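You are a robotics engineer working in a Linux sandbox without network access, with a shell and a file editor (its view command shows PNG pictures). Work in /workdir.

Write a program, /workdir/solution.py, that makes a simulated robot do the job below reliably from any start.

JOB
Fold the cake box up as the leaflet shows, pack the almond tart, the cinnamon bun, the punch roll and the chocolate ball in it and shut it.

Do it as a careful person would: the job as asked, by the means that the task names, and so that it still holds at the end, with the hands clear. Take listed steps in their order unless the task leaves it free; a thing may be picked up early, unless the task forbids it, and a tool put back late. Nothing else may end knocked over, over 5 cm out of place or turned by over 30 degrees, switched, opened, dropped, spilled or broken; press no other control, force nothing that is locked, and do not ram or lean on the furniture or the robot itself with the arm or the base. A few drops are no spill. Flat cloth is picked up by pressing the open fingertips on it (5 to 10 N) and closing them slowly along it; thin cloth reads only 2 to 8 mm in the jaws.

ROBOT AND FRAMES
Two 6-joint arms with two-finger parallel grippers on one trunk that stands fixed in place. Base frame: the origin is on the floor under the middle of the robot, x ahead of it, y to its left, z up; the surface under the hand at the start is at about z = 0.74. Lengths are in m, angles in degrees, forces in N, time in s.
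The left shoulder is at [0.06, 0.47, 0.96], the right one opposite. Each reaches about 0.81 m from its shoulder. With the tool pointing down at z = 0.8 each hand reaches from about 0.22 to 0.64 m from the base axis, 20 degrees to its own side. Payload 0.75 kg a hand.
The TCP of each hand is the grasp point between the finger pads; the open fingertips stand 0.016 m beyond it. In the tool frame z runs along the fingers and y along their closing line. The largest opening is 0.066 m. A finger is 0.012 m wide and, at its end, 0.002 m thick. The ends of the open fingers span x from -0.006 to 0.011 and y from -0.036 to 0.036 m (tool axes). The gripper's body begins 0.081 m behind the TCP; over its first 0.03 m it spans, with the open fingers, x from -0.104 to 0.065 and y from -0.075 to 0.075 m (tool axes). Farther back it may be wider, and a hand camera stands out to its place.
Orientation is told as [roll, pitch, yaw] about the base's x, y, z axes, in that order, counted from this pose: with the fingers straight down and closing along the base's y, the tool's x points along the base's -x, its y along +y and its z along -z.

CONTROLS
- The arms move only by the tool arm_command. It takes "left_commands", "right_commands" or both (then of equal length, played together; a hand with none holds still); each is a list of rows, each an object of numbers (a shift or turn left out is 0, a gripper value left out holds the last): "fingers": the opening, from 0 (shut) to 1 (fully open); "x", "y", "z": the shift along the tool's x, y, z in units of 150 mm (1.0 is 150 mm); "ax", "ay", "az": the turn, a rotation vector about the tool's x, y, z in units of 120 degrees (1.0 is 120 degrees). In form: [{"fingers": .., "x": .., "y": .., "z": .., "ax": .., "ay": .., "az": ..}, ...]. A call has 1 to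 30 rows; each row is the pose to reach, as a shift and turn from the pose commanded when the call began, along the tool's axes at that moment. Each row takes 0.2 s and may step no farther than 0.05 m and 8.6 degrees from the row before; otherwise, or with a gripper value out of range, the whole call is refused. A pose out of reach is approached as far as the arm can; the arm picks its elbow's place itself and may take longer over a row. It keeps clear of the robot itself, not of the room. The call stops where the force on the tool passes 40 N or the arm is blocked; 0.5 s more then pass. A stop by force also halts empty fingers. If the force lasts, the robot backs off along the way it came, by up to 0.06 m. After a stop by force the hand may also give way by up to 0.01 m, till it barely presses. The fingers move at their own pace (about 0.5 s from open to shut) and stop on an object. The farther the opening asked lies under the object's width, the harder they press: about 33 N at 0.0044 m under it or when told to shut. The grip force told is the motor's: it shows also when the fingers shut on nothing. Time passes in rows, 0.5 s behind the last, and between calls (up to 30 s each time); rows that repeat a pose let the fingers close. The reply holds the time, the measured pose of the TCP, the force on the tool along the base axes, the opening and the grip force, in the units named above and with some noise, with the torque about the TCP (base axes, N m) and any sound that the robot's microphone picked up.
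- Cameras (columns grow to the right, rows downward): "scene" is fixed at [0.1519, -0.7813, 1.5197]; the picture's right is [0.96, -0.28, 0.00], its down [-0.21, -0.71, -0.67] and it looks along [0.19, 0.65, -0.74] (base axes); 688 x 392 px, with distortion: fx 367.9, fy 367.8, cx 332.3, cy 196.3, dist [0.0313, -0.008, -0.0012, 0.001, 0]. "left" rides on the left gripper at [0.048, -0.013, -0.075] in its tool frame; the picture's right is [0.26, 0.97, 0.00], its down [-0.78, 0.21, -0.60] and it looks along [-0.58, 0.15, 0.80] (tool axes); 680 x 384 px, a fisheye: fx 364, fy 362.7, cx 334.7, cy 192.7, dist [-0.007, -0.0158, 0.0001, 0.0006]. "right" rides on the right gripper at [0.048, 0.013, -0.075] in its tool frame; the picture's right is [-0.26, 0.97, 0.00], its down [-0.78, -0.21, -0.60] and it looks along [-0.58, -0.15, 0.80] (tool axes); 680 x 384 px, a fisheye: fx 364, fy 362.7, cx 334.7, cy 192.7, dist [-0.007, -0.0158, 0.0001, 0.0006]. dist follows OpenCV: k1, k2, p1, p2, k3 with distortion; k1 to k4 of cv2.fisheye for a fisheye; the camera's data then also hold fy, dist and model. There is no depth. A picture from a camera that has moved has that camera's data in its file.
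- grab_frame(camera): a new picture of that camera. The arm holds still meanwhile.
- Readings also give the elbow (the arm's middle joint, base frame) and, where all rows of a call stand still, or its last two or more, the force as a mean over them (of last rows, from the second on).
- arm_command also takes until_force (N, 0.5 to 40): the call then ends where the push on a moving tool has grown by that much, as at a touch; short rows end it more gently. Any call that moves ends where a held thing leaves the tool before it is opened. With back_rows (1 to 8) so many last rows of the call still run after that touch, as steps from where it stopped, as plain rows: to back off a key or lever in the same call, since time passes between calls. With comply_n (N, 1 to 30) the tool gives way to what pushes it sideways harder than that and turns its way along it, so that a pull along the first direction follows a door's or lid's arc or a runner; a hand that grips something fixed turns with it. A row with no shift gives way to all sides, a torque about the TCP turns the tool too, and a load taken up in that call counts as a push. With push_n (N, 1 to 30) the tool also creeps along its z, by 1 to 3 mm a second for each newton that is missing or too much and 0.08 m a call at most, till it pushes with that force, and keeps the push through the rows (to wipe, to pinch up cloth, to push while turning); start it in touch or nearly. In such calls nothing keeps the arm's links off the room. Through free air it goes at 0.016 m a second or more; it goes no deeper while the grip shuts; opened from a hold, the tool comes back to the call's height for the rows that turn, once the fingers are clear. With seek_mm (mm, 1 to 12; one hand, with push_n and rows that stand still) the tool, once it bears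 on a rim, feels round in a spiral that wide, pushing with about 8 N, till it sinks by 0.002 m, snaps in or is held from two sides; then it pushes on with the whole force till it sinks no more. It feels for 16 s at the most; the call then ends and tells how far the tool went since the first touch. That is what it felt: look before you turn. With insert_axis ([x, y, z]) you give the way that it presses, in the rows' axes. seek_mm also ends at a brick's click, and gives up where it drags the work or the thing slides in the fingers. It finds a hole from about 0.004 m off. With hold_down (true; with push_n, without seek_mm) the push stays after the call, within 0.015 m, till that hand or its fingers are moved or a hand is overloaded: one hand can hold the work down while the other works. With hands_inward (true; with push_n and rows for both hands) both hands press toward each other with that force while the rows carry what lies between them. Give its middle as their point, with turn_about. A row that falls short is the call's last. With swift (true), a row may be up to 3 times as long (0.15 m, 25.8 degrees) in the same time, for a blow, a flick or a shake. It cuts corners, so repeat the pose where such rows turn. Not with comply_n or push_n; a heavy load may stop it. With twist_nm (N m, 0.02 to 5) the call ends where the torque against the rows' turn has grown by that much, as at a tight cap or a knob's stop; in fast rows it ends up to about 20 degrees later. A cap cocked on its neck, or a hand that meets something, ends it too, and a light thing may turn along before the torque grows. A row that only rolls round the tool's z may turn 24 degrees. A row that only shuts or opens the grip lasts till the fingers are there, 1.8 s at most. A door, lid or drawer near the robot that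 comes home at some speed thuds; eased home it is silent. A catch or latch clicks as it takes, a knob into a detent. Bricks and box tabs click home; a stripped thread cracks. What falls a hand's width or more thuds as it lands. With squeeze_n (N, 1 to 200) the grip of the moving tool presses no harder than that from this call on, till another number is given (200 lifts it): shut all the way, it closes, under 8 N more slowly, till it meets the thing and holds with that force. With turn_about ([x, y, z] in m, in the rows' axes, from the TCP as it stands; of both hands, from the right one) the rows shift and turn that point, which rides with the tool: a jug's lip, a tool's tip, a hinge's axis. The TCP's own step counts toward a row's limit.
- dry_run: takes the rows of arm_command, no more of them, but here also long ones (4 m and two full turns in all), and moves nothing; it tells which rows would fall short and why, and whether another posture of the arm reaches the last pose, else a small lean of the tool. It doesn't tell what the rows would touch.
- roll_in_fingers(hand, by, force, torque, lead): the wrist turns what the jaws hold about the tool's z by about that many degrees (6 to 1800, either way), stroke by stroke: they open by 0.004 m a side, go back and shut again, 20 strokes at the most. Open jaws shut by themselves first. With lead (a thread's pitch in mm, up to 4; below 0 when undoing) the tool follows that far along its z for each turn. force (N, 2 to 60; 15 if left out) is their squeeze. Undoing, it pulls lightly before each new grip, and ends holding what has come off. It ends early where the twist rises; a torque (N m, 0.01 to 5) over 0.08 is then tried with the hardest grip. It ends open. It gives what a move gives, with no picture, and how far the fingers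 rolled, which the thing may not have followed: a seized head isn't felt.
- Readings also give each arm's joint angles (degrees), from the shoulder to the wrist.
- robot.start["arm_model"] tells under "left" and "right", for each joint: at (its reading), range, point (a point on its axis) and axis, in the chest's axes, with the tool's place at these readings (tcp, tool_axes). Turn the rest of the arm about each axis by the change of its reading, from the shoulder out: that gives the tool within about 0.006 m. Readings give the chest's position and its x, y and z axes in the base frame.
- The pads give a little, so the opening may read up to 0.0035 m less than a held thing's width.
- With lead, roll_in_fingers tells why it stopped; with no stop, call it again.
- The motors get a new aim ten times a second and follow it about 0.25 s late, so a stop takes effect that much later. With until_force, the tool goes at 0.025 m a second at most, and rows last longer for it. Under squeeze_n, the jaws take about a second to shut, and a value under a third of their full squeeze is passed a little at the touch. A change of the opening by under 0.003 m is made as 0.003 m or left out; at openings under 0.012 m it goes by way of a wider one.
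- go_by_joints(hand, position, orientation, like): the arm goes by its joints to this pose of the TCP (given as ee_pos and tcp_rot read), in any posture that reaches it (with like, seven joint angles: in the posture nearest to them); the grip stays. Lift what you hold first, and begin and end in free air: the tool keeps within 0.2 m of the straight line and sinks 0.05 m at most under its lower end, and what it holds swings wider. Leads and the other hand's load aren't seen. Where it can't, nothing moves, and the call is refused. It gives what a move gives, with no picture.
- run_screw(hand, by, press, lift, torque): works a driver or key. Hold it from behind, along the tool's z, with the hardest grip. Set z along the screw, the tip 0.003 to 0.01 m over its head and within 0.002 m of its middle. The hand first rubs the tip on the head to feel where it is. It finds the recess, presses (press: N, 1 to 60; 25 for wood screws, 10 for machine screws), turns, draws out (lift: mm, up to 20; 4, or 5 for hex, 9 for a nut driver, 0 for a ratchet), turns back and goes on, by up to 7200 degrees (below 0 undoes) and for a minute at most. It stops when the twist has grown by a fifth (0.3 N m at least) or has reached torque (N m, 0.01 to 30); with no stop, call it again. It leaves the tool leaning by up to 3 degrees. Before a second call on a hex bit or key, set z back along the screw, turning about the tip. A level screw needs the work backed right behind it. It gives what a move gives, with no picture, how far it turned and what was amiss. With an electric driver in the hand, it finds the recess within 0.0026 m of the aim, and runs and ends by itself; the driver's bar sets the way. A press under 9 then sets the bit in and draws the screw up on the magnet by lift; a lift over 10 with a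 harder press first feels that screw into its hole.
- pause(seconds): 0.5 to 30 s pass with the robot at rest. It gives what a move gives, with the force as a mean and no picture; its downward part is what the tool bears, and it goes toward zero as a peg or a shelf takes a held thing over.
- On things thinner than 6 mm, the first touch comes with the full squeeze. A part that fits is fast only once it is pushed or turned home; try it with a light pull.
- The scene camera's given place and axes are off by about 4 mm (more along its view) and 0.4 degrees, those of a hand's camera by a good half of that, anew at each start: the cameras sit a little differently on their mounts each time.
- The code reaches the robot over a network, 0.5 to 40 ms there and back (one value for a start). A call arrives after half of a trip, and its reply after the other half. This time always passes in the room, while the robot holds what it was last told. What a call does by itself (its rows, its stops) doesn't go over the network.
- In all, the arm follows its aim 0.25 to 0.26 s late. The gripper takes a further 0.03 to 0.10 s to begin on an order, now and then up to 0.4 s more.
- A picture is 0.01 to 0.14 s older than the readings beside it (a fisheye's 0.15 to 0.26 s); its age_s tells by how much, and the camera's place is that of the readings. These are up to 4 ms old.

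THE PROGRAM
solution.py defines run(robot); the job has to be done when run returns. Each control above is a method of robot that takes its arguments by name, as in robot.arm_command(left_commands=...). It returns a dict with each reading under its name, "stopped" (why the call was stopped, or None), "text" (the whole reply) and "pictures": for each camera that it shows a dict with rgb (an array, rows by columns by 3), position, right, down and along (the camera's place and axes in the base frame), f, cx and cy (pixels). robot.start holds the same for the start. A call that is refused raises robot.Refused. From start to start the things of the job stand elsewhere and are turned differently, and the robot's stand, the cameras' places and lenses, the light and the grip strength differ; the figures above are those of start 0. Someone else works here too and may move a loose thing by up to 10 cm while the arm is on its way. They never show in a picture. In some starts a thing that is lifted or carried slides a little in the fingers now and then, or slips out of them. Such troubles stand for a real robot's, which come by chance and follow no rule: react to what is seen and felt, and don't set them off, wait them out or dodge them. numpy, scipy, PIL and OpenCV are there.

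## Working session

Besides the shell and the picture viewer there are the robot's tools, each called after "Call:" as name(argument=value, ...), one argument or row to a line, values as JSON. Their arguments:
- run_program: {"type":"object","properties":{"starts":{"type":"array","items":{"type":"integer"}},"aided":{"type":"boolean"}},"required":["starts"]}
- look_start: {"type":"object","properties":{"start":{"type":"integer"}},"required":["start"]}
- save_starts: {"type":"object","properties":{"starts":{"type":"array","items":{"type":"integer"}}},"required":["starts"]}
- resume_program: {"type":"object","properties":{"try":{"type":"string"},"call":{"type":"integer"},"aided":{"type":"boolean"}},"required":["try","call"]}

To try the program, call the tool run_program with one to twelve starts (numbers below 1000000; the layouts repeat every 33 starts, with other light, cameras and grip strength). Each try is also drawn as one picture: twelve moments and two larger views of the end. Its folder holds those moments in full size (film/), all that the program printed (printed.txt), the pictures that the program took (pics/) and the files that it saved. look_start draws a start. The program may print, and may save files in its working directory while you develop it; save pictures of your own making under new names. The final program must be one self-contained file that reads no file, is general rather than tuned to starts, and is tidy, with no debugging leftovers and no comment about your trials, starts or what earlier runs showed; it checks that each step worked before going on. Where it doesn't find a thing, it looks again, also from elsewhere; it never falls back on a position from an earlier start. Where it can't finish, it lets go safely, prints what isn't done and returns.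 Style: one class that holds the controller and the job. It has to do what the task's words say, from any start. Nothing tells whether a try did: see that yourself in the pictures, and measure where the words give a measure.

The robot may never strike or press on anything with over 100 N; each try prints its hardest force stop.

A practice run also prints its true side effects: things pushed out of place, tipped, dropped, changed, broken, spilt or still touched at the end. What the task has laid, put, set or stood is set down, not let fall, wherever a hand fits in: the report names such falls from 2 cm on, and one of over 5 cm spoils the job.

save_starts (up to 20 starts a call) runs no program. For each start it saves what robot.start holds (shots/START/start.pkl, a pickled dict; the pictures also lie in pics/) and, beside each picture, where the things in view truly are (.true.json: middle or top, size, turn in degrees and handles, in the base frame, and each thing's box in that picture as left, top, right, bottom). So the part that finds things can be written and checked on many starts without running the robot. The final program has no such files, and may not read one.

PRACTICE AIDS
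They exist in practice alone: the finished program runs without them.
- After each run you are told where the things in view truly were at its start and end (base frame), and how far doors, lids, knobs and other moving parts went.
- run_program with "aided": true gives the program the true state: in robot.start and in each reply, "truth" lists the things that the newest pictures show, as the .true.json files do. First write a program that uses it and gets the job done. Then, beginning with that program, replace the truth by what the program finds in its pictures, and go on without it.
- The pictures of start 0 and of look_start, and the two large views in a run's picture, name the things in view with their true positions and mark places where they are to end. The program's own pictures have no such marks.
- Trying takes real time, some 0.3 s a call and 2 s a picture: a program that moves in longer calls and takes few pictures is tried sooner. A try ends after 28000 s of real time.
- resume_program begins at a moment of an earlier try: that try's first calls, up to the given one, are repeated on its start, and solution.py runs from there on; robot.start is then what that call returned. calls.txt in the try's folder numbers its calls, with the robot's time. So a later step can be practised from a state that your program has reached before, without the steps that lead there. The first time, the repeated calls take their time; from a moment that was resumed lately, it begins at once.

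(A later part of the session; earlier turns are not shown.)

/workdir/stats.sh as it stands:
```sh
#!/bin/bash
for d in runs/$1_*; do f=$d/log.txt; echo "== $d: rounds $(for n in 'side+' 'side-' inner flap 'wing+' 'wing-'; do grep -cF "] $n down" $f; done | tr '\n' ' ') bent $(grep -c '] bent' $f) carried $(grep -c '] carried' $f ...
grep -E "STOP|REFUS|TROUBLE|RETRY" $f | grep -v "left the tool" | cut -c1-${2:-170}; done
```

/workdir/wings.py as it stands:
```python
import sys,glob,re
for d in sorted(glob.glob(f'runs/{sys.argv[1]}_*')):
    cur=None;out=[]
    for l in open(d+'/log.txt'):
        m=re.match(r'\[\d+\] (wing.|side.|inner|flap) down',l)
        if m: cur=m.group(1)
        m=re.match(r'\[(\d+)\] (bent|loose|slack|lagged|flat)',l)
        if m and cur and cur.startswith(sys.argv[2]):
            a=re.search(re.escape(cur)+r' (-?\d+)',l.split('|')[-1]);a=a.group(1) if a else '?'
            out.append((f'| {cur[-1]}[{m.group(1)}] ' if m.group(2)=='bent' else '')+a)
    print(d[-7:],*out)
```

Call:
run_program(
  starts=[162,195,188,167,168,132,136,137,138,139,140,141],
  aided=true,
)

```text
start 162: the program ran to its end; ended at 1545 s after 1158 calls; force stops 1, the hardest at 40 N; side effects: none; picture: runs/103_start162/film.png
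truly, at the start (base frame, m): cake box middle [0.333, -0.13, 0.741], turned 138.0 degrees; almond tart middle [0.466, -0.026, 0.754], turned -95.0 degrees; cake box inside top [0.332, -0.131, 0.742], turned 138.0 degrees; cinnamon bun middle [0.573, -0.009, 0.753], turned -43.0 degrees; punch roll middle [0.678, 0.13, 0.752], turned 117.0 degrees; chocolate ball middle [0.542, 0.1, 0.756], turned -70.0 degrees; cake box back wall middle [0.257, -0.214, 0.741], turned to -0.0 degrees (shut 90.0, open 0.0); cake box right side middle [0.252, -0.056, 0.741], turned to -0.0 degrees (shut 90.0, open 0.0); cake box left side middle [0.414, -0.203, 0.741], turned to 0.0 degrees (shut 90.0, open 0.0); cake box front wall middle [0.409, -0.046, 0.741], turned to -0.0 degrees (shut 90.0, open 0.0); cake box right front ear middle [0.328, 0.028, 0.741], turned to -0.0 degrees (shut 90.0, open 0.0); cake box right back ear middle [0.176, -0.14, 0.741], turned to 0.0 degrees (shut 90.0, open 0.0); cake box wall top middle [0.428, -0.025, 0.741], turned to 0.0 degrees (shut 90.0, open 0.0); cake box left back ear middle [0.338, -0.286, 0.741], turned to 0.0 degrees (shut 90.0, open 0.0); cake box left front ear middle [0.49, -0.118, 0.741], turned to 0.0 degrees (shut 90.0, open 0.0); cake box inner wall middle [0.447, -0.004, 0.741], turned to 0.0 degrees (shut 90.0, open 0.0)
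truly, at the end (base frame, m): cake box inside top [0.399, 0.022, 0.742], turned 154.0 degrees; cake box leaflet middle [0.557, -0.322, 0.873], turned -135.0 degrees; cake box wall top middle [0.436, 0.1, 0.793], turned to 85.9 degrees (shut 90.0, open 0.0); cake box front wall middle [0.437, 0.102, 0.767], turned to 89.5 degrees (shut 90.0, open 0.0); cake box lid flap middle [0.433, 0.094, 0.774], turned to 88.2 degrees (shut 90.0, open 0.0); cake box inner wall middle [0.435, 0.097, 0.768], turned to 93.2 degrees (shut 90.0, open 0.0); cake box right lid wing middle [0.327, 0.056, 0.774], turned to 92.3 degrees (shut 90.0, open 0.0); cake box right side middle [0.324, 0.059, 0.767], turned to 89.1 degrees (shut 90.0, open 0.0)
truly, parts that move: cake box back wall turns from 90 (shut) to 0 (open) degrees: -0 at the start, -3 to 90.5 on the way, 87.7 at the end; cake box right side turns from 90 (shut) to 0 (open) degrees: -0 at the start, -0 to 154.4 on the way, 89.1 at the end; cake box left side turns from 90 (shut) to 0 (open) degrees: 0 at the start, 0 to 154.8 on the way, 90.6 at the end; cake box front wall turns from 90 (shut) to 0 (open) degrees: -0 at the start, -0.2 to 90.5 on the way, 89.5 at the end; cake box right front ear turns from 90 (shut) to 0 (open) degrees: -0 at the start, -28.8 to 156.6 on the way, 89.6 at the end; cake box right back ear turns from 90 (shut) to 0 (open) degrees: 0 at the start, -29.1 to 172 on the way, 89.5 at the end; cake box wall top turns from 90 (shut) to 0 (open) degrees: 0 at the start, 0 to 89.3 on the way, 85.9 at the end; cake box left back ear turns from 90 (shut) to 0 (open) degrees: 0 at the start, -30.9 to 172 on the way, 89.5 at the end

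start 195: the program ran to its end; ended at 1534 s after 1156 calls; force stops 0; side effects: none; picture: runs/103_start195/film.png
truly, at the start (base frame, m): cake box middle [0.333, -0.13, 0.741], turned 138.0 degrees; almond tart middle [0.466, -0.026, 0.754], turned -95.0 degrees; cake box inside top [0.332, -0.131, 0.742], turned 138.0 degrees; cinnamon bun middle [0.573, -0.009, 0.753], turned -43.0 degrees; punch roll middle [0.678, 0.13, 0.752], turned 117.0 degrees; chocolate ball middle [0.542, 0.1, 0.756], turned -70.0 degrees; cake box back wall middle [0.257, -0.214, 0.741], turned to -0.0 degrees (shut 90.0, open 0.0); cake box right side middle [0.252, -0.056, 0.741], turned to -0.0 degrees (shut 90.0, open 0.0); cake box left side middle [0.414, -0.203, 0.741], turned to 0.0 degrees (shut 90.0, open 0.0); cake box front wall middle [0.409, -0.046, 0.741], turned to -0.0 degrees (shut 90.0, open 0.0); cake box right front ear middle [0.328, 0.028, 0.741], turned to -0.0 degrees (shut 90.0, open 0.0); cake box right back ear middle [0.176, -0.14, 0.741], turned to 0.0 degrees (shut 90.0, open 0.0); cake box left back ear middle [0.338, -0.286, 0.741], turned to 0.0 degrees (shut 90.0, open 0.0); cake box wall top middle [0.428, -0.025, 0.741], turned to 0.0 degrees (shut 90.0, open 0.0); cake box left front ear middle [0.49, -0.118, 0.741], turned to 0.0 degrees (shut 90.0, open 0.0); cake box inner wall middle [0.447, -0.004, 0.741], turned to 0.0 degrees (shut 90.0, open 0.0)
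truly, at the end (base frame, m): cake box inside top [0.394, 0.019, 0.742], turned 153.0 degrees; cake box leaflet middle [0.557, -0.322, 0.873], turned -135.0 degrees; cake box wall top middle [0.433, 0.096, 0.793], turned to 85.1 degrees (shut 90.0, open 0.0); cake box front wall middle [0.434, 0.098, 0.767], turned to 89.5 degrees (shut 90.0, open 0.0); cake box inner wall middle [0.432, 0.093, 0.768], turned to 94.1 degrees (shut 90.0, open 0.0); cake box lid flap middle [0.43, 0.09, 0.769], turned to 87.0 degrees (shut 90.0, open 0.0); cake box right side middle [0.32, 0.057, 0.767], turned to 89.3 degrees (shut 90.0, open 0.0); cake box right lid wing middle [0.323, 0.054, 0.771], turned to 92.5 degrees (shut 90.0, open 0.0); cake box back wall middle [0.355, -0.059, 0.767], turned to 87.7 degrees (shut 90.0, open 0.0)
truly, parts that move: cake box back wall turns from 90 (shut) to 0 (open) degrees: -0 at the start, -2.9 to 90.5 on the way, 87.7 at the end; cake box right side turns from 90 (shut) to 0 (open) degrees: -0 at the start, -0 to 153 on the way, 89.3 at the end; cake box left side turns from 90 (shut) to 0 (open) degrees: 0 at the start, 0 to 154.6 on the way, 90.1 at the end; cake box front wall turns from 90 (shut) to 0 (open) degrees: -0 at the start, -0.1 to 90.5 on the way, 89.5 at the end; cake box right front ear turns from 90 (shut) to 0 (open) degrees: -0 at the start, -26.9 to 149.5 on the way, 89.6 at the end; cake box right back ear turns from 90 (shut) to 0 (open) degrees: 0 at the start, -27.3 to 172 on the way, 89.6 at the end; cake box left back ear turns from 90 (shut) to 0 (open) degrees: 0 at the start, -30.6 to 172 on the way, 89.5 at the end; cake box wall top turns from 90 (shut) to 0 (open) degrees: 0 at the start, 0 to 88.3 on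 the way, 85.1 at the end

start 188: the program ran to its end; ended at 1620 s after 1192 calls; force stops 0; side effects: none; picture: runs/103_start188/film.png
truly, at the start (base frame, m): cake box middle [0.309, -0.1, 0.741], turned 127.0 degrees; almond tart middle [0.516, 0.062, 0.752], turned 40.0 degrees; cake box inside top [0.308, -0.101, 0.742], turned 127.0 degrees; cinnamon bun middle [0.685, 0.146, 0.753], turned -47.0 degrees; punch roll middle [0.557, 0.194, 0.752], turned -79.0 degrees; chocolate ball middle [0.599, 0.107, 0.756], turned 108.0 degrees; cake box right side middle [0.244, -0.013, 0.741], turned to -0.0 degrees (shut 90.0, open 0.0); cake box back wall middle [0.219, -0.168, 0.741], turned to -0.0 degrees (shut 90.0, open 0.0); cake box right back ear middle [0.154, -0.08, 0.741], turned to 0.0 degrees (shut 90.0, open 0.0); cake box front wall middle [0.4, -0.033, 0.741], turned to -0.0 degrees (shut 90.0, open 0.0); cake box right front ear middle [0.336, 0.055, 0.741], turned to -0.0 degrees (shut 90.0, open 0.0); cake box left side middle [0.375, -0.188, 0.741], turned to -0.0 degrees (shut 90.0, open 0.0); cake box wall top middle [0.423, -0.016, 0.741], turned to -0.0 degrees (shut 90.0, open 0.0); cake box inner wall middle [0.445, 0.001, 0.741], turned to -0.0 degrees (shut 90.0, open 0.0); cake box left back ear middle [0.284, -0.255, 0.741], turned to 0.0 degrees (shut 90.0, open 0.0); cake box left front ear middle [0.466, -0.12, 0.741], turned to -0.0 degrees (shut 90.0, open 0.0)
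truly, at the end (base frame, m): cake box middle [0.413, 0.018, 0.741], turned 155.0 degrees; cake box inside top [0.413, 0.017, 0.742], turned 155.0 degrees; cake box leaflet middle [0.556, -0.344, 0.873], turned -145.0 degrees; cake box wall top middle [0.449, 0.096, 0.793], turned to 95.2 degrees (shut 90.0, open 0.0); cake box front wall middle [0.45, 0.098, 0.767], turned to 89.5 degrees (shut 90.0, open 0.0); cake box lid flap middle [0.446, 0.09, 0.773], turned to 88.0 degrees (shut 90.0, open 0.0); cake box back wall middle [0.377, -0.062, 0.767], turned to 87.7 degrees (shut 90.0, open 0.0); cake box right lid wing middle [0.341, 0.05, 0.773], turned to 92.4 degrees (shut 90.0, open 0.0)
truly, parts that move: cake box right side turns from 90 (shut) to 0 (open) degrees: -0 at the start, -0 to 143.8 on the way, 89.8 at the end; cake box back wall turns from 90 (shut) to 0 (open) degrees: -0 at the start, -3.1 to 90.5 on the way, 87.7 at the end; cake box right back ear turns from 90 (shut) to 0 (open) degrees: 0 at the start, -5.1 to 172 on the way, 89.5 at the end; cake box front wall turns from 90 (shut) to 0 (open) degrees: -0 at the start, -0.1 to 90.5 on the way, 89.5 at the end; cake box right front ear turns from 90 (shut) to 0 (open) degrees: -0 at the start, -5.1 to 156 on the way, 89.6 at the end; cake box left side turns from 90 (shut) to 0 (open) degrees: -0 at the start, -0 to 151.3 on the way, 90.7 at the end; cake box wall top turns from 90 (shut) to 0 (open) degrees: -0 at the start, -0 to 96.8 on the way, 95.2 at the end; cake box inner wall turns from 90 (shut) to 0 (open) degrees: -0 at the start, -0 to 126.6 on the way, 84 at the end

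start 167: the program ran to its end; ended at 1641 s after 1239 calls; force stops 0; side effects: none; picture: runs/103_start167/film.png
truly, at the start (base frame, m): cake box middle [0.383, -0.293, 0.741], turned 131.0 degrees; almond tart middle [0.511, -0.059, 0.752], turned -165.0 degrees; cake box inside top [0.383, -0.293, 0.742], turned 131.0 degrees; cinnamon bun middle [0.345, 0.038, 0.753], turned -76.0 degrees; punch roll middle [0.334, -0.075, 0.752], turned 93.0 degrees; chocolate ball middle [0.645, -0.131, 0.756], turned -16.0 degrees; cake box back wall middle [0.298, -0.367, 0.741], turned to -0.0 degrees (shut 90.0, open 0.0); cake box right back ear middle [0.227, -0.284, 0.741], turned to 0.0 degrees (shut 90.0, open 0.0); cake box right side middle [0.311, -0.21, 0.741], turned to -0.0 degrees (shut 90.0, open 0.0); cake box right front ear middle [0.397, -0.135, 0.741], turned to -0.0 degrees (shut 90.0, open 0.0); cake box left back ear middle [0.371, -0.449, 0.741], turned to 0.0 degrees (shut 90.0, open 0.0); cake box left side middle [0.456, -0.375, 0.741], turned to -0.0 degrees (shut 90.0, open 0.0); cake box lid middle [0.216, -0.439, 0.741], turned to 0.0 degrees (shut 90.0, open 0.0); cake box leaflet middle [0.525, -0.481, 0.873], turned -136.0 degrees; cake box front wall middle [0.469, -0.218, 0.741], turned to -0.0 degrees (shut 90.0, open 0.0); cake box right lid wing middle [0.147, -0.366, 0.741], turned to 0.0 degrees (shut 90.0, open 0.0)
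truly, at the end (base frame, m): cake box inside top [0.397, 0.021, 0.742], turned 154.0 degrees; cake box leaflet middle [0.525, -0.481, 0.873], turned -136.0 degrees; cake box wall top middle [0.435, 0.099, 0.793], turned to 85.8 degrees (shut 90.0, open 0.0); cake box lid flap middle [0.432, 0.093, 0.774], turned to 88.3 degrees (shut 90.0, open 0.0); cake box front wall middle [0.436, 0.101, 0.767], turned to 89.5 degrees (shut 90.0, open 0.0); cake box inner wall middle [0.434, 0.096, 0.768], turned to 93.3 degrees (shut 90.0, open 0.0); cake box right lid wing middle [0.326, 0.056, 0.774], turned to 93.2 degrees (shut 90.0, open 0.0); cake box right side middle [0.322, 0.06, 0.767], turned to 89.1 degrees (shut 90.0, open 0.0); cake box back wall middle [0.358, -0.057, 0.767], turned to 87.7 degrees (shut 90.0, open 0.0)
truly, parts that move: cake box back wall turns from 90 (shut) to 0 (open) degrees: -0 at the start, -3.2 to 90.5 on the way, 87.7 at the end; cake box right back ear turns from 90 (shut) to 0 (open) degrees: 0 at the start, -36.5 to 172 on the way, 89.5 at the end; cake box right side turns from 90 (shut) to 0 (open) degrees: -0 at the start, -0 to 156.5 on the way, 89.1 at the end; cake box right front ear turns from 90 (shut) to 0 (open) degrees: -0 at the start, -36 to 152.7 on the way, 89.6 at the end; cake box left back ear turns from 90 (shut) to 0 (open) degrees: 0 at the start, -36.6 to 172 on the way, 89.8 at the end; cake box left side turns from 90 (shut) to 0 (open) degrees: -0 at the start, -0 to 156.3 on the way, 90.5 at the end; cake box lid turns from 90 (shut) to 0 (open) degrees: 0 at the start, -15.3 to 91.4 on the way, 91.4 at the end; cake box front wall turns from 90 (shut) to 0 (open) degrees: -0 at the start, -0.1 to 90.5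 on the way, 89.5 at the end

start 168: the program ran to its end; ended at 1674 s after 1239 calls; force stops 0; side effects: none; picture: runs/103_start168/film.png
truly, at the start (base frame, m): cake box middle [0.319, -0.183, 0.741], turned 137.0 degrees; almond tart middle [0.658, -0.099, 0.752], turned -138.0 degrees; cake box inside top [0.318, -0.183, 0.742], turned 137.0 degrees; cinnamon bun middle [0.52, -0.003, 0.753], turned 117.0 degrees; punch roll middle [0.492, 0.069, 0.752], turned -145.0 degrees; chocolate ball middle [0.556, -0.103, 0.756], turned -136.0 degrees; cake box leaflet middle [0.493, -0.472, 0.873], turned -126.0 degrees; cake box left side middle [0.399, -0.257, 0.741], turned to -0.0 degrees (shut 90.0, open 0.0); cake box left back ear middle [0.322, -0.339, 0.741], turned to 0.0 degrees (shut 90.0, open 0.0); cake box left front ear middle [0.476, -0.174, 0.741], turned to -0.0 degrees (shut 90.0, open 0.0); cake box right front ear middle [0.317, -0.025, 0.741], turned to -0.0 degrees (shut 90.0, open 0.0); cake box inner wall middle [0.434, -0.059, 0.741], turned to -0.0 degrees (shut 90.0, open 0.0); cake box wall top middle [0.415, -0.079, 0.741], turned to -0.0 degrees (shut 90.0, open 0.0); cake box back wall middle [0.241, -0.265, 0.741], turned to -0.0 degrees (shut 90.0, open 0.0); cake box front wall middle [0.396, -0.1, 0.741], turned to -0.0 degrees (shut 90.0, open 0.0); cake box left lid wing middle [0.238, -0.417, 0.741], turned to 0.0 degrees (shut 90.0, open 0.0)
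truly, at the end (base frame, m): cake box inside top [0.401, 0.015, 0.742], turned 153.0 degrees; cake box leaflet middle [0.495, -0.474, 0.873], turned -127.0 degrees; cake box wall top middle [0.44, 0.092, 0.793], turned to 85.6 degrees (shut 90.0, open 0.0); cake box lid flap middle [0.437, 0.087, 0.774], turned to 88.5 degrees (shut 90.0, open 0.0); cake box front wall middle [0.441, 0.094, 0.767], turned to 89.5 degrees (shut 90.0, open 0.0); cake box inner wall middle [0.439, 0.09, 0.768], turned to 93.6 degrees (shut 90.0, open 0.0); cake box back wall middle [0.361, -0.062, 0.767], turned to 87.6 degrees (shut 90.0, open 0.0); cake box right lid wing middle [0.33, 0.051, 0.774], turned to 92.3 degrees (shut 90.0, open 0.0); cake box right side middle [0.327, 0.055, 0.767], turned to 89.1 degrees (shut 90.0, open 0.0)
truly, parts that move: cake box left side turns from 90 (shut) to 0 (open) degrees: -0 at the start, -0 to 152 on the way, 90.5 at the end; cake box left back ear turns from 90 (shut) to 0 (open) degrees: 0 at the start, -24.6 to 172 on the way, 89.6 at the end; cake box left front ear turns from 90 (shut) to 0 (open) degrees: -0 at the start, -24.3 to 156 on the way, 89.6 at the end; cake box right front ear turns from 90 (shut) to 0 (open) degrees: -0 at the start, -17.9 to 151.5 on the way, 89.6 at the end; cake box inner wall turns from 90 (shut) to 0 (open) degrees: -0 at the start, -0 to 138.9 on the way, 93.6 at the end; cake box wall top turns from 90 (shut) to 0 (open) degrees: -0 at the start, -2.4 to 89 on the way, 85.6 at the end; cake box back wall turns from 90 (shut) to 0 (open) degrees: -0 at the start, -2.9 to 90.5 on the way, 87.6 at the end; cake box front wall turns from 90 (shut) to 0 (open) degrees: -0 at the start, -0.1 to 90.5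 on the way, 89.5 at the end

start 132: the program ran to its end; ended at 1521 s after 1129 calls; force stops 0; side effects: none; picture: runs/103_start132/film.png
truly, at the start (base frame, m): cake box middle [0.326, -0.18, 0.741], turned 170.0 degrees; almond tart middle [0.408, 0.156, 0.752], turned -26.0 degrees; cake box inside top [0.326, -0.181, 0.742], turned 170.0 degrees; cinnamon bun middle [0.459, 0.294, 0.753], turned -19.0 degrees; punch roll middle [0.585, 0.225, 0.752], turned 94.0 degrees; chocolate ball middle [0.262, 0.103, 0.756], turned -24.0 degrees; cake box front wall middle [0.346, -0.068, 0.741], turned to -0.0 degrees (shut 90.0, open 0.0); cake box wall top middle [0.351, -0.041, 0.741], turned to -0.0 degrees (shut 90.0, open 0.0); cake box inner wall middle [0.355, -0.013, 0.741], turned to -0.0 degrees (shut 90.0, open 0.0); cake box right front ear middle [0.238, -0.049, 0.741], turned to -0.0 degrees (shut 90.0, open 0.0); cake box left front ear middle [0.454, -0.087, 0.741], turned to -0.0 degrees (shut 90.0, open 0.0); cake box right side middle [0.218, -0.161, 0.741], turned to -0.0 degrees (shut 90.0, open 0.0); cake box left side middle [0.434, -0.199, 0.741], turned to -0.0 degrees (shut 90.0, open 0.0); cake box back wall middle [0.307, -0.292, 0.741], turned to -0.0 degrees (shut 90.0, open 0.0); cake box right back ear middle [0.199, -0.272, 0.741], turned to 0.0 degrees (shut 90.0, open 0.0); cake box left back ear middle [0.415, -0.31, 0.741], turned to 0.0 degrees (shut 90.0, open 0.0)
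truly, at the end (base frame, m): cake box inside top [0.353, 0.019, 0.742], turned -178.0 degrees; cake box wall top middle [0.35, 0.105, 0.793], turned to 86.3 degrees (shut 90.0, open 0.0); cake box front wall middle [0.35, 0.107, 0.767], turned to 89.5 degrees (shut 90.0, open 0.0); cake box lid flap middle [0.35, 0.099, 0.773], turned to 88.0 degrees (shut 90.0, open 0.0); cake box inner wall middle [0.35, 0.102, 0.768], turned to 92.9 degrees (shut 90.0, open 0.0); cake box back wall middle [0.355, -0.068, 0.767], turned to 87.7 degrees (shut 90.0, open 0.0)
truly, parts that move: cake box front wall turns from 90 (shut) to 0 (open) degrees: -0 at the start, -0.1 to 90.6 on the way, 89.5 at the end; cake box wall top turns from 90 (shut) to 0 (open) degrees: -0 at the start, -2.6 to 90.5 on the way, 86.3 at the end; cake box inner wall turns from 90 (shut) to 0 (open) degrees: -0 at the start, -0.1 to 127.8 on the way, 92.9 at the end; cake box right front ear turns from 90 (shut) to 0 (open) degrees: -0 at the start, -33.5 to 156.2 on the way, 89.6 at the end; cake box left front ear turns from 90 (shut) to 0 (open) degrees: -0 at the start, -29.2 to 160.2 on the way, 89.6 at the end; cake box right side turns from 90 (shut) to 0 (open) degrees: -0 at the start, -0 to 155.7 on the way, 91.2 at the end; cake box left side turns from 90 (shut) to 0 (open) degrees: -0 at the start, -0 to 154.5 on the way, 89.7 at the end; cake box back wall turns from 90 (shut) to 0 (open) degrees: -0 at the start, -2.9 to 90.5 on the way, 87.7 at the end

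start 136: the program ran to its end; ended at 1477 s after 1098 calls; force stops 0; side effects: none; picture: runs/103_start136/film.png
truly, at the start (base frame, m): cake box middle [0.503, -0.203, 0.741], turned -179.0 degrees; almond tart middle [0.6, 0.169, 0.752], turned 161.0 degrees; cake box inside top [0.503, -0.205, 0.742], turned -179.0 degrees; cinnamon bun middle [0.351, 0.044, 0.753], turned -115.0 degrees; punch roll middle [0.51, 0.119, 0.752], turned 67.0 degrees; chocolate ball middle [0.411, 0.221, 0.756], turned -13.0 degrees; cake box right side middle [0.393, -0.206, 0.741], turned to -0.0 degrees (shut 90.0, open 0.0); cake box right front ear middle [0.39, -0.092, 0.741], turned to -0.0 degrees (shut 90.0, open 0.0); cake box right back ear middle [0.396, -0.319, 0.741], turned to 0.0 degrees (shut 90.0, open 0.0); cake box front wall middle [0.5, -0.09, 0.741], turned to -0.0 degrees (shut 90.0, open 0.0); cake box wall top middle [0.499, -0.062, 0.741], turned to -0.0 degrees (shut 90.0, open 0.0); cake box inner wall middle [0.498, -0.034, 0.741], turned to -0.0 degrees (shut 90.0, open 0.0); cake box back wall middle [0.506, -0.317, 0.741], turned to -0.0 degrees (shut 90.0, open 0.0); cake box left side middle [0.612, -0.201, 0.741], turned to -0.0 degrees (shut 90.0, open 0.0); cake box left front ear middle [0.609, -0.087, 0.741], turned to -0.0 degrees (shut 90.0, open 0.0); cake box right lid wing middle [0.408, -0.432, 0.741], turned to 0.0 degrees (shut 90.0, open 0.0)
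truly, at the end (base frame, m): cake box inside top [0.362, 0.017, 0.742], turned -179.0 degrees; cake box wall top middle [0.36, 0.103, 0.793], turned to 83.8 degrees (shut 90.0, open 0.0); cake box front wall middle [0.36, 0.105, 0.767], turned to 89.5 degrees (shut 90.0, open 0.0); cake box lid flap middle [0.36, 0.097, 0.773], turned to 88.1 degrees (shut 90.0, open 0.0); cake box inner wall middle [0.36, 0.1, 0.768], turned to 95.3 degrees (shut 90.0, open 0.0); cake box back wall middle [0.363, -0.07, 0.767], turned to 87.7 degrees (shut 90.0, open 0.0)
truly, parts that move: cake box right side turns from 90 (shut) to 0 (open) degrees: -0 at the start, -0 to 152.6 on the way, 89.9 at the end; cake box right front ear turns from 90 (shut) to 0 (open) degrees: -0 at the start, -24.9 to 160.3 on the way, 89.6 at the end; cake box right back ear turns from 90 (shut) to 0 (open) degrees: 0 at the start, -25.3 to 172 on the way, 89.5 at the end; cake box front wall turns from 90 (shut) to 0 (open) degrees: -0 at the start, -0.1 to 90.6 on the way, 89.5 at the end; cake box wall top turns from 90 (shut) to 0 (open) degrees: -0 at the start, -2.6 to 89.1 on the way, 83.8 at the end; cake box inner wall turns from 90 (shut) to 0 (open) degrees: -0 at the start, -0.1 to 127.6 on the way, 95.3 at the end; cake box back wall turns from 90 (shut) to 0 (open) degrees: -0 at the start, -2.5 to 90.5 on the way, 87.7 at the end; cake box left side turns from 90 (shut) to 0 (open) degrees: -0 at the start, -0 to 151.1 on the way, 90.6 at the end

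start 137: the program ran to its end; ended at 1544 s after 1165 calls; force stops 0; side effects: none; picture: runs/103_start137/film.png
truly, at the start (base frame, m): cake box middle [0.353, -0.17, 0.741], turned 149.0 degrees; almond tart middle [0.322, 0.075, 0.752], turned -150.0 degrees; cake box inside top [0.353, -0.171, 0.742], turned 149.0 degrees; cinnamon bun middle [0.586, 0.165, 0.753], turned 39.0 degrees; punch roll middle [0.439, 0.097, 0.752], turned 35.0 degrees; chocolate ball middle [0.536, 0.001, 0.756], turned 0.0 degrees; cake box inner wall middle [0.44, -0.024, 0.741], turned to -0.0 degrees (shut 90.0, open 0.0); cake box left side middle [0.447, -0.226, 0.741], turned to -0.0 degrees (shut 90.0, open 0.0); cake box right front ear middle [0.318, -0.016, 0.741], turned to -0.0 degrees (shut 90.0, open 0.0); cake box left back ear middle [0.389, -0.322, 0.741], turned to 0.0 degrees (shut 90.0, open 0.0); cake box wall top middle [0.426, -0.048, 0.741], turned to -0.0 degrees (shut 90.0, open 0.0); cake box back wall middle [0.295, -0.267, 0.741], turned to -0.0 degrees (shut 90.0, open 0.0); cake box front wall middle [0.412, -0.073, 0.741], turned to -0.0 degrees (shut 90.0, open 0.0); cake box left front ear middle [0.506, -0.128, 0.741], turned to -0.0 degrees (shut 90.0, open 0.0); cake box left lid wing middle [0.324, -0.416, 0.741], turned to 0.0 degrees (shut 90.0, open 0.0); cake box right side middle [0.259, -0.113, 0.741], turned to -0.0 degrees (shut 90.0, open 0.0)
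truly, at the end (base frame, m): cake box inside top [0.355, 0.009, 0.742], turned -179.0 degrees; cake box wall top middle [0.354, 0.095, 0.793], turned to 85.7 degrees (shut 90.0, open 0.0); cake box front wall middle [0.354, 0.097, 0.767], turned to 89.5 degrees (shut 90.0, open 0.0); cake box lid flap middle [0.354, 0.089, 0.772], turned to 87.7 degrees (shut 90.0, open 0.0); cake box inner wall middle [0.354, 0.092, 0.768], turned to 93.5 degrees (shut 90.0, open 0.0); cake box back wall middle [0.356, -0.078, 0.767], turned to 87.7 degrees (shut 90.0, open 0.0)
truly, parts that move: cake box inner wall turns from 90 (shut) to 0 (open) degrees: -0 at the start, -0.1 to 127.5 on the way, 93.5 at the end; cake box left side turns from 90 (shut) to 0 (open) degrees: -0 at the start, -0 to 153.9 on the way, 89.2 at the end; cake box right front ear turns from 90 (shut) to 0 (open) degrees: -0 at the start, -27.6 to 158 on the way, 89.6 at the end; cake box left back ear turns from 90 (shut) to 0 (open) degrees: 0 at the start, -27.7 to 172 on the way, 89.5 at the end; cake box wall top turns from 90 (shut) to 0 (open) degrees: -0 at the start, -2.7 to 90.1 on the way, 85.7 at the end; cake box back wall turns from 90 (shut) to 0 (open) degrees: -0 at the start, -3 to 90.5 on the way, 87.7 at the end; cake box front wall turns from 90 (shut) to 0 (open) degrees: -0 at the start, -0.1 to 90.7 on the way, 89.5 at the end; cake box left front ear turns from 90 (shut) to 0 (open) degrees: -0 at the start, -27.5 to 156.9 on the way, 89.6 at the end

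start 138: the program ran to its end; ended at 1442 s after 1057 calls; force stops 0; side effects: none; picture: runs/103_start138/film.png
truly, at the start (base frame, m): cake box middle [0.323, -0.163, 0.741], turned -166.0 degrees; almond tart middle [0.417, 0.088, 0.752], turned 86.0 degrees; cake box inside top [0.323, -0.164, 0.742], turned -166.0 degrees; cinnamon bun middle [0.482, 0.215, 0.753], turned -157.0 degrees; punch roll middle [0.33, 0.179, 0.752], turned 11.0 degrees; chocolate ball middle [0.528, 0.061, 0.756], turned 43.0 degrees; cake box left side middle [0.429, -0.137, 0.741], turned to -0.0 degrees (shut 90.0, open 0.0); cake box back wall middle [0.35, -0.273, 0.741], turned to -0.0 degrees (shut 90.0, open 0.0); cake box left back ear middle [0.456, -0.246, 0.741], turned to 0.0 degrees (shut 90.0, open 0.0); cake box right side middle [0.217, -0.189, 0.741], turned to -0.0 degrees (shut 90.0, open 0.0); cake box front wall middle [0.296, -0.053, 0.741], turned to -0.0 degrees (shut 90.0, open 0.0); cake box right back ear middle [0.244, -0.298, 0.741], turned to 0.0 degrees (shut 90.0, open 0.0); cake box left front ear middle [0.402, -0.026, 0.741], turned to -0.0 degrees (shut 90.0, open 0.0); cake box lid middle [0.376, -0.379, 0.741], turned to 0.0 degrees (shut 90.0, open 0.0); cake box wall top middle [0.289, -0.025, 0.741], turned to -0.0 degrees (shut 90.0, open 0.0); cake box left lid wing middle [0.475, -0.359, 0.741], turned to 0.0 degrees (shut 90.0, open 0.0)
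truly, at the end (base frame, m): cake box inside top [0.362, 0.015, 0.742], turned 179.0 degrees; cake box wall top middle [0.364, 0.101, 0.793], turned to 86.2 degrees (shut 90.0, open 0.0); cake box front wall middle [0.364, 0.103, 0.767], turned to 89.5 degrees (shut 90.0, open 0.0); cake box lid flap middle [0.364, 0.095, 0.773], turned to 88.0 degrees (shut 90.0, open 0.0); cake box inner wall middle [0.364, 0.098, 0.768], turned to 92.9 degrees (shut 90.0, open 0.0); cake box back wall middle [0.361, -0.072, 0.767], turned to 87.7 degrees (shut 90.0, open 0.0)
truly, parts that move: cake box left side turns from 90 (shut) to 0 (open) degrees: -0 at the start, -0 to 154.1 on the way, 89.5 at the end; cake box back wall turns from 90 (shut) to 0 (open) degrees: -0 at the start, -2.8 to 90.5 on the way, 87.7 at the end; cake box left back ear turns from 90 (shut) to 0 (open) degrees: 0 at the start, -28.3 to 172 on the way, 89.5 at the end; cake box right side turns from 90 (shut) to 0 (open) degrees: -0 at the start, -0 to 149.9 on the way, 90.1 at the end; cake box front wall turns from 90 (shut) to 0 (open) degrees: -0 at the start, -0.1 to 91.3 on the way, 89.5 at the end; cake box right back ear turns from 90 (shut) to 0 (open) degrees: 0 at the start, -18.4 to 172 on the way, 89.5 at the end; cake box left front ear turns from 90 (shut) to 0 (open) degrees: -0 at the start, -28.1 to 153.5 on the way, 89.6 at the end; cake box lid turns from 90 (shut) to 0 (open) degrees: 0 at the start, -2.4 to 91.8 on the way, 91.8 at the end

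start 139: the program ran to its end; ended at 1494 s after 1108 calls; force stops 0; side effects: none; picture: runs/103_start139/film.png
truly, at the start (base frame, m): cake box middle [0.391, -0.015, 0.741], turned 149.0 degrees; almond tart middle [0.518, 0.265, 0.752], turned 26.0 degrees; cake box inside top [0.39, -0.016, 0.742], turned 149.0 degrees; cinnamon bun middle [0.369, 0.231, 0.753], turned -117.0 degrees; punch roll middle [0.272, 0.158, 0.752], turned 15.0 degrees; chocolate ball middle [0.536, 0.159, 0.756], turned 51.0 degrees; cake box back wall middle [0.333, -0.113, 0.741], turned to -0.0 degrees (shut 90.0, open 0.0); cake box right back ear middle [0.239, -0.056, 0.741], turned to 0.0 degrees (shut 90.0, open 0.0); cake box right side middle [0.296, 0.041, 0.741], turned to -0.0 degrees (shut 90.0, open 0.0); cake box left back ear middle [0.427, -0.168, 0.741], turned to 0.0 degrees (shut 90.0, open 0.0); cake box left side middle [0.485, -0.071, 0.741], turned to -0.0 degrees (shut 90.0, open 0.0); cake box right front ear middle [0.355, 0.138, 0.741], turned to -0.0 degrees (shut 90.0, open 0.0); cake box lid middle [0.277, -0.207, 0.741], turned to 0.0 degrees (shut 90.0, open 0.0); cake box front wall middle [0.448, 0.082, 0.741], turned to -0.0 degrees (shut 90.0, open 0.0); cake box inner wall middle [0.477, 0.131, 0.741], turned to -0.0 degrees (shut 90.0, open 0.0); cake box right lid wing middle [0.189, -0.159, 0.741], turned to 0.0 degrees (shut 90.0, open 0.0)
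truly, at the end (base frame, m): cake box inside top [0.362, 0.012, 0.742], turned -180.0 degrees; cake box wall top middle [0.361, 0.098, 0.793], turned to 84.9 degrees (shut 90.0, open 0.0); cake box front wall middle [0.361, 0.1, 0.767], turned to 89.5 degrees (shut 90.0, open 0.0); cake box lid flap middle [0.361, 0.092, 0.772], turned to 87.7 degrees (shut 90.0, open 0.0); cake box inner wall middle [0.361, 0.095, 0.768], turned to 94.2 degrees (shut 90.0, open 0.0); cake box back wall middle [0.362, -0.075, 0.767], turned to 87.7 degrees (shut 90.0, open 0.0)
truly, parts that move: cake box back wall turns from 90 (shut) to 0 (open) degrees: -0 at the start, -2.9 to 90.5 on the way, 87.7 at the end; cake box right back ear turns from 90 (shut) to 0 (open) degrees: 0 at the start, -30.7 to 172 on the way, 90.1 at the end; cake box right side turns from 90 (shut) to 0 (open) degrees: -0 at the start, -0 to 154.5 on the way, 91.1 at the end; cake box left back ear turns from 90 (shut) to 0 (open) degrees: 0 at the start, -23.3 to 172 on the way, 89.5 at the end; cake box left side turns from 90 (shut) to 0 (open) degrees: -0 at the start, -0 to 151.7 on the way, 89.3 at the end; cake box right front ear turns from 90 (shut) to 0 (open) degrees: -0 at the start, -30.3 to 159.2 on the way, 89.6 at the end; cake box lid turns from 90 (shut) to 0 (open) degrees: 0 at the start, -2.2 to 92.1 on the way, 92.1 at the end; cake box front wall turns from 90 (shut) to 0 (open) degrees: -0 at the start, -0.7 to 92.6 on the way, 89.5 at the end

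start 140: the program ran to its end; ended at 1496 s after 1088 calls; force stops 0; side effects: none; picture: runs/103_start140/film.png
truly, at the start (base frame, m): cake box middle [0.354, -0.041, 0.741], turned 175.0 degrees; almond tart middle [0.432, 0.265, 0.752], turned -35.0 degrees; cake box inside top [0.354, -0.042, 0.742], turned 175.0 degrees; cinnamon bun middle [0.284, 0.249, 0.753], turned 138.0 degrees; punch roll middle [0.524, 0.3, 0.752], turned 160.0 degrees; chocolate ball middle [0.514, 0.186, 0.756], turned 44.0 degrees; cake box front wall middle [0.363, 0.072, 0.741], turned to -0.0 degrees (shut 90.0, open 0.0); cake box right side middle [0.244, -0.032, 0.741], turned to -0.0 degrees (shut 90.0, open 0.0); cake box left side middle [0.463, -0.049, 0.741], turned to -0.0 degrees (shut 90.0, open 0.0); cake box back wall middle [0.345, -0.154, 0.741], turned to -0.0 degrees (shut 90.0, open 0.0); cake box wall top middle [0.365, 0.1, 0.741], turned to -0.0 degrees (shut 90.0, open 0.0); cake box right front ear middle [0.254, 0.082, 0.741], turned to -0.0 degrees (shut 90.0, open 0.0); cake box left front ear middle [0.472, 0.064, 0.741], turned to -0.0 degrees (shut 90.0, open 0.0); cake box right back ear middle [0.236, -0.144, 0.741], turned to 0.0 degrees (shut 90.0, open 0.0); cake box inner wall middle [0.367, 0.128, 0.741], turned to -0.0 degrees (shut 90.0, open 0.0); cake box left back ear middle [0.454, -0.161, 0.741], turned to 0.0 degrees (shut 90.0, open 0.0)
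truly, at the end (base frame, m): cake box inside top [0.365, 0.02, 0.742], turned -180.0 degrees; cake box wall top middle [0.364, 0.106, 0.793], turned to 83.9 degrees (shut 90.0, open 0.0); cake box front wall middle [0.364, 0.108, 0.767], turned to 89.5 degrees (shut 90.0, open 0.0); cake box lid flap middle [0.364, 0.099, 0.774], turned to 88.5 degrees (shut 90.0, open 0.0); cake box inner wall middle [0.364, 0.103, 0.768], turned to 95.3 degrees (shut 90.0, open 0.0); cake box back wall middle [0.365, -0.067, 0.767], turned to 87.6 degrees (shut 90.0, open 0.0)
truly, parts that move: cake box front wall turns from 90 (shut) to 0 (open) degrees: -0 at the start, -0.7 to 90.5 on the way, 89.5 at the end; cake box right side turns from 90 (shut) to 0 (open) degrees: -0 at the start, -0 to 159.7 on the way, 90.6 at the end; cake box left side turns from 90 (shut) to 0 (open) degrees: -0 at the start, -0 to 154.1 on the way, 89.9 at the end; cake box back wall turns from 90 (shut) to 0 (open) degrees: -0 at the start, -2.9 to 90.5 on the way, 87.6 at the end; cake box wall top turns from 90 (shut) to 0 (open) degrees: -0 at the start, -2.6 to 89.1 on the way, 83.9 at the end; cake box right front ear turns from 90 (shut) to 0 (open) degrees: -0 at the start, -49 to 160.6 on the way, 89.6 at the end; cake box left front ear turns from 90 (shut) to 0 (open) degrees: -0 at the start, -28.6 to 157.2 on the way, 89.6 at the end; cake box right back ear turns from 90 (shut) to 0 (open) degrees: 0 at the start, -49.5 to 172 on the way, 89.5 at the end

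start 141: the program ran to its end; ended at 1584 s after 1167 calls; force stops 0; side effects: none; picture: runs/103_start141/film.png
truly, at the start (base frame, m): cake box middle [0.343, -0.079, 0.741], turned -152.0 degrees; almond tart middle [0.329, 0.34, 0.752], turned 117.0 degrees; cake box inside top [0.344, -0.08, 0.742], turned -152.0 degrees; cinnamon bun middle [0.448, 0.264, 0.753], turned 36.0 degrees; punch roll middle [0.518, 0.038, 0.752], turned -46.0 degrees; chocolate ball middle [0.419, 0.167, 0.756], turned 146.0 degrees; cake box front wall middle [0.291, 0.021, 0.741], turned to -0.0 degrees (shut 90.0, open 0.0); cake box wall top middle [0.278, 0.046, 0.741], turned to -0.0 degrees (shut 90.0, open 0.0); cake box inner wall middle [0.265, 0.071, 0.741], turned to -0.0 degrees (shut 90.0, open 0.0); cake box right front ear middle [0.194, -0.029, 0.741], turned to -0.0 degrees (shut 90.0, open 0.0); cake box right side middle [0.246, -0.13, 0.741], turned to -0.0 degrees (shut 90.0, open 0.0); cake box left front ear middle [0.387, 0.073, 0.741], turned to -0.0 degrees (shut 90.0, open 0.0); cake box left side middle [0.44, -0.028, 0.741], turned to -0.0 degrees (shut 90.0, open 0.0); cake box back wall middle [0.396, -0.179, 0.741], turned to -0.0 degrees (shut 90.0, open 0.0); cake box right back ear middle [0.299, -0.229, 0.741], turned to 0.0 degrees (shut 90.0, open 0.0); cake box left back ear middle [0.492, -0.128, 0.741], turned to 0.0 degrees (shut 90.0, open 0.0)
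truly, at the end (base frame, m): cake box inside top [0.355, 0.017, 0.742], turned -179.0 degrees; cake box wall top middle [0.353, 0.104, 0.793], turned to 84.0 degrees (shut 90.0, open 0.0); cake box front wall middle [0.352, 0.106, 0.767], turned to 89.5 degrees (shut 90.0, open 0.0); cake box inner wall middle [0.353, 0.101, 0.768], turned to 95.2 degrees (shut 90.0, open 0.0); cake box lid flap middle [0.353, 0.097, 0.771], turned to 87.9 degrees (shut 90.0, open 0.0); cake box back wall middle [0.357, -0.07, 0.767], turned to 88.0 degrees (shut 90.0, open 0.0)
truly, parts that move: cake box front wall turns from 90 (shut) to 0 (open) degrees: -0 at the start, -5.7 to 90.7 on the way, 89.5 at the end; cake box wall top turns from 90 (shut) to 0 (open) degrees: -0 at the start, -8.4 to 89 on the way, 84 at the end; cake box inner wall turns from 90 (shut) to 0 (open) degrees: -0 at the start, -0 to 127.8 on the way, 95.2 at the end; cake box right front ear turns from 90 (shut) to 0 (open) degrees: -0 at the start, -57.3 to 159.6 on the way, 89.6 at the end; cake box right side turns from 90 (shut) to 0 (open) degrees: -0 at the start, -0 to 162.5 on the way, 89.9 at the end; cake box left front ear turns from 90 (shut) to 0 (open) degrees: -0 at the start, -29.9 to 159.2 on the way, 89.6 at the end; cake box left side turns from 90 (shut) to 0 (open) degrees: -0 at the start, -0 to 154.7 on the way, 89.2 at the end; cake box back wall turns from 90 (shut) to 0 (open) degrees: -0 at the start, -2.2 to 90.5 on the way, 88 at the end
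```

```bash
cd /workdir && ./stats.sh 103 260 | cut -c1-260; python3 wings.py 103 wing; cat ends.py; python3 ends.py 103
```

```text
== runs/103_start132: rounds 3 4 3 4 3 4  bent 6 carried 9 rolls 1 ridge 3 swept 2 grips 18 aside 2 lid 1 lowsee [8]0.75 [17]0.55 [17]0.54 [31]0.77 [141]0.74 
== runs/103_start136: rounds 4 3 3 4 3 3  bent 7 carried 8 rolls 1 ridge 3 swept 2 grips 18 aside 3 lid 1 lowsee 
== runs/103_start137: rounds 3 4 3 4 3 4  bent 6 carried 9 rolls 1 ridge 3 swept 2 grips 24 aside 4 lid 1 lowsee [17]0.68 [17]0.67 
== runs/103_start138: rounds 3 4 3 3 3 4  bent 6 carried 9 rolls 1 ridge 3 swept 2 grips 18 aside 2 lid 1 lowsee 
== runs/103_start139: rounds 5 3 3 3 3 3  bent 6 carried 8 rolls 1 ridge 3 swept 2 grips 18 aside 3 lid 1 lowsee [17]0.76 
== runs/103_start140: rounds 4 3 3 4 3 4  bent 6 carried 10 rolls 1 ridge 3 swept 2 grips 12 aside 0 lid 1 lowsee 
== runs/103_start141: rounds 3 4 3 4 3 4  bent 6 carried 9 rolls 1 ridge 3 swept 2 grips 21 aside 5 lid 1 lowsee 
== runs/103_start162: rounds 4 4 3 3 3 3  bent 6 carried 9 rolls 1 ridge 3 swept 2 grips 27 aside 5 lid 1 lowsee [420]0.74 [542]0.79 [602]0.75 [1107]0.78 
[194] STOP stopped in row 2 (right hand): the force on the tool passed its limit at 40 N (the readings are from after the stop); the commanded pose is now the me: tips [130.2  -3.1   1.3] [73.2 -2.8  3. ] op 57.0 g 3.1 F [ 2. -3.  1.] | box [ 374.  -121.8  136
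== runs/103_start167: rounds 4 4 3 3 3 4  bent 6 carried 13 rolls 1 ridge 3 swept 2 grips 33 aside 7 lid 1 lowsee [430]0.75 [629]0.71 [693]0.71 [950]0.76 [953]0.76 
== runs/103_start168: rounds 3 3 3 5 4 3  bent 8 carried 9 rolls 1 ridge 3 swept 2 grips 33 aside 7 lid 1 lowsee [397]0.78 [487]0.79 [568]0.67 [632]0.60 [1206]0.74 [1224]0.74 
== runs/103_start188: rounds 5 3 3 3 4 4  bent 7 carried 8 rolls 1 ridge 3 swept 2 grips 21 aside 6 lid 1 lowsee [494]0.77 [846]0.70 
== runs/103_start195: rounds 4 4 3 3 4 3  bent 6 carried 9 rolls 1 ridge 2 swept 2 grips 27 aside 5 lid 1 lowsee [459]0.66 [558]0.74 [620]0.77 
tart132 | +[777] 135 151 156 172 | -[906] 135 144 152 172
tart136 | +[764] 135 150 155 172 | -[873] 135 143 153 172
tart137 | +[791] 134 151 151 172 | -[916] 135 145 154 172
tart138 | +[712] 134 150 152 172 | -[838] 135 144 150 172
tart139 | +[783] 135 152 157 172 | -[888] 135 143 157 172
tart140 | +[727] 134 153 154 172 | -[860] 134 148 155 172
tart141 | +[815] 134 152 155 172 | -[938] 135 149 155 172
tart162 | +[812] 135 145 158 172 | -[918] 135 144 159 172
tart167 | +[896] 134 143 158 172 | -[1027] 135 143 154 172
tart168 | +[919] 135 145 158 172 | -[1024] 134 143 156 172
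tart188 | +[791] 136 143 158 172 | -[920] 135 146 157 172
tart195 | +[852] 135 143 160 172 | -[960] 135 144 157 172
import sys,glob,cv2,numpy as np
ims=[]
for d in sorted(glob.glob(f'runs/{int(sys.argv[1]):03d}_*'),key=lambda d:int(d.split('start')[1])):
    f=sorted(glob.glob(d+'/pics/*_right.png'),key=lambda f:int(f.split('/')[-1].split('_')[0]))[-1]
    a=cv2.imread(f);b=cv2.imread(sorted(glob.glob(d+'/film/*'))[-1])
    im=np.hstack([cv2.resize(b,(400,228),interpolation=cv2.INTER_AREA),cv2.resize(a,(400,228),interpolation=cv2.INTER_AREA)])
    cv2.putText(im,d.split('_')[1],(5,20),0,.6,(0,255,0),2);ims.append(im)
if len(ims)%2: ims.append(0*ims[0])
cv2.imwrite('ends.jpg',np.vstack([np.hstack(ims[i:i+2]) for i in range(0,len(ims),2)]))
```

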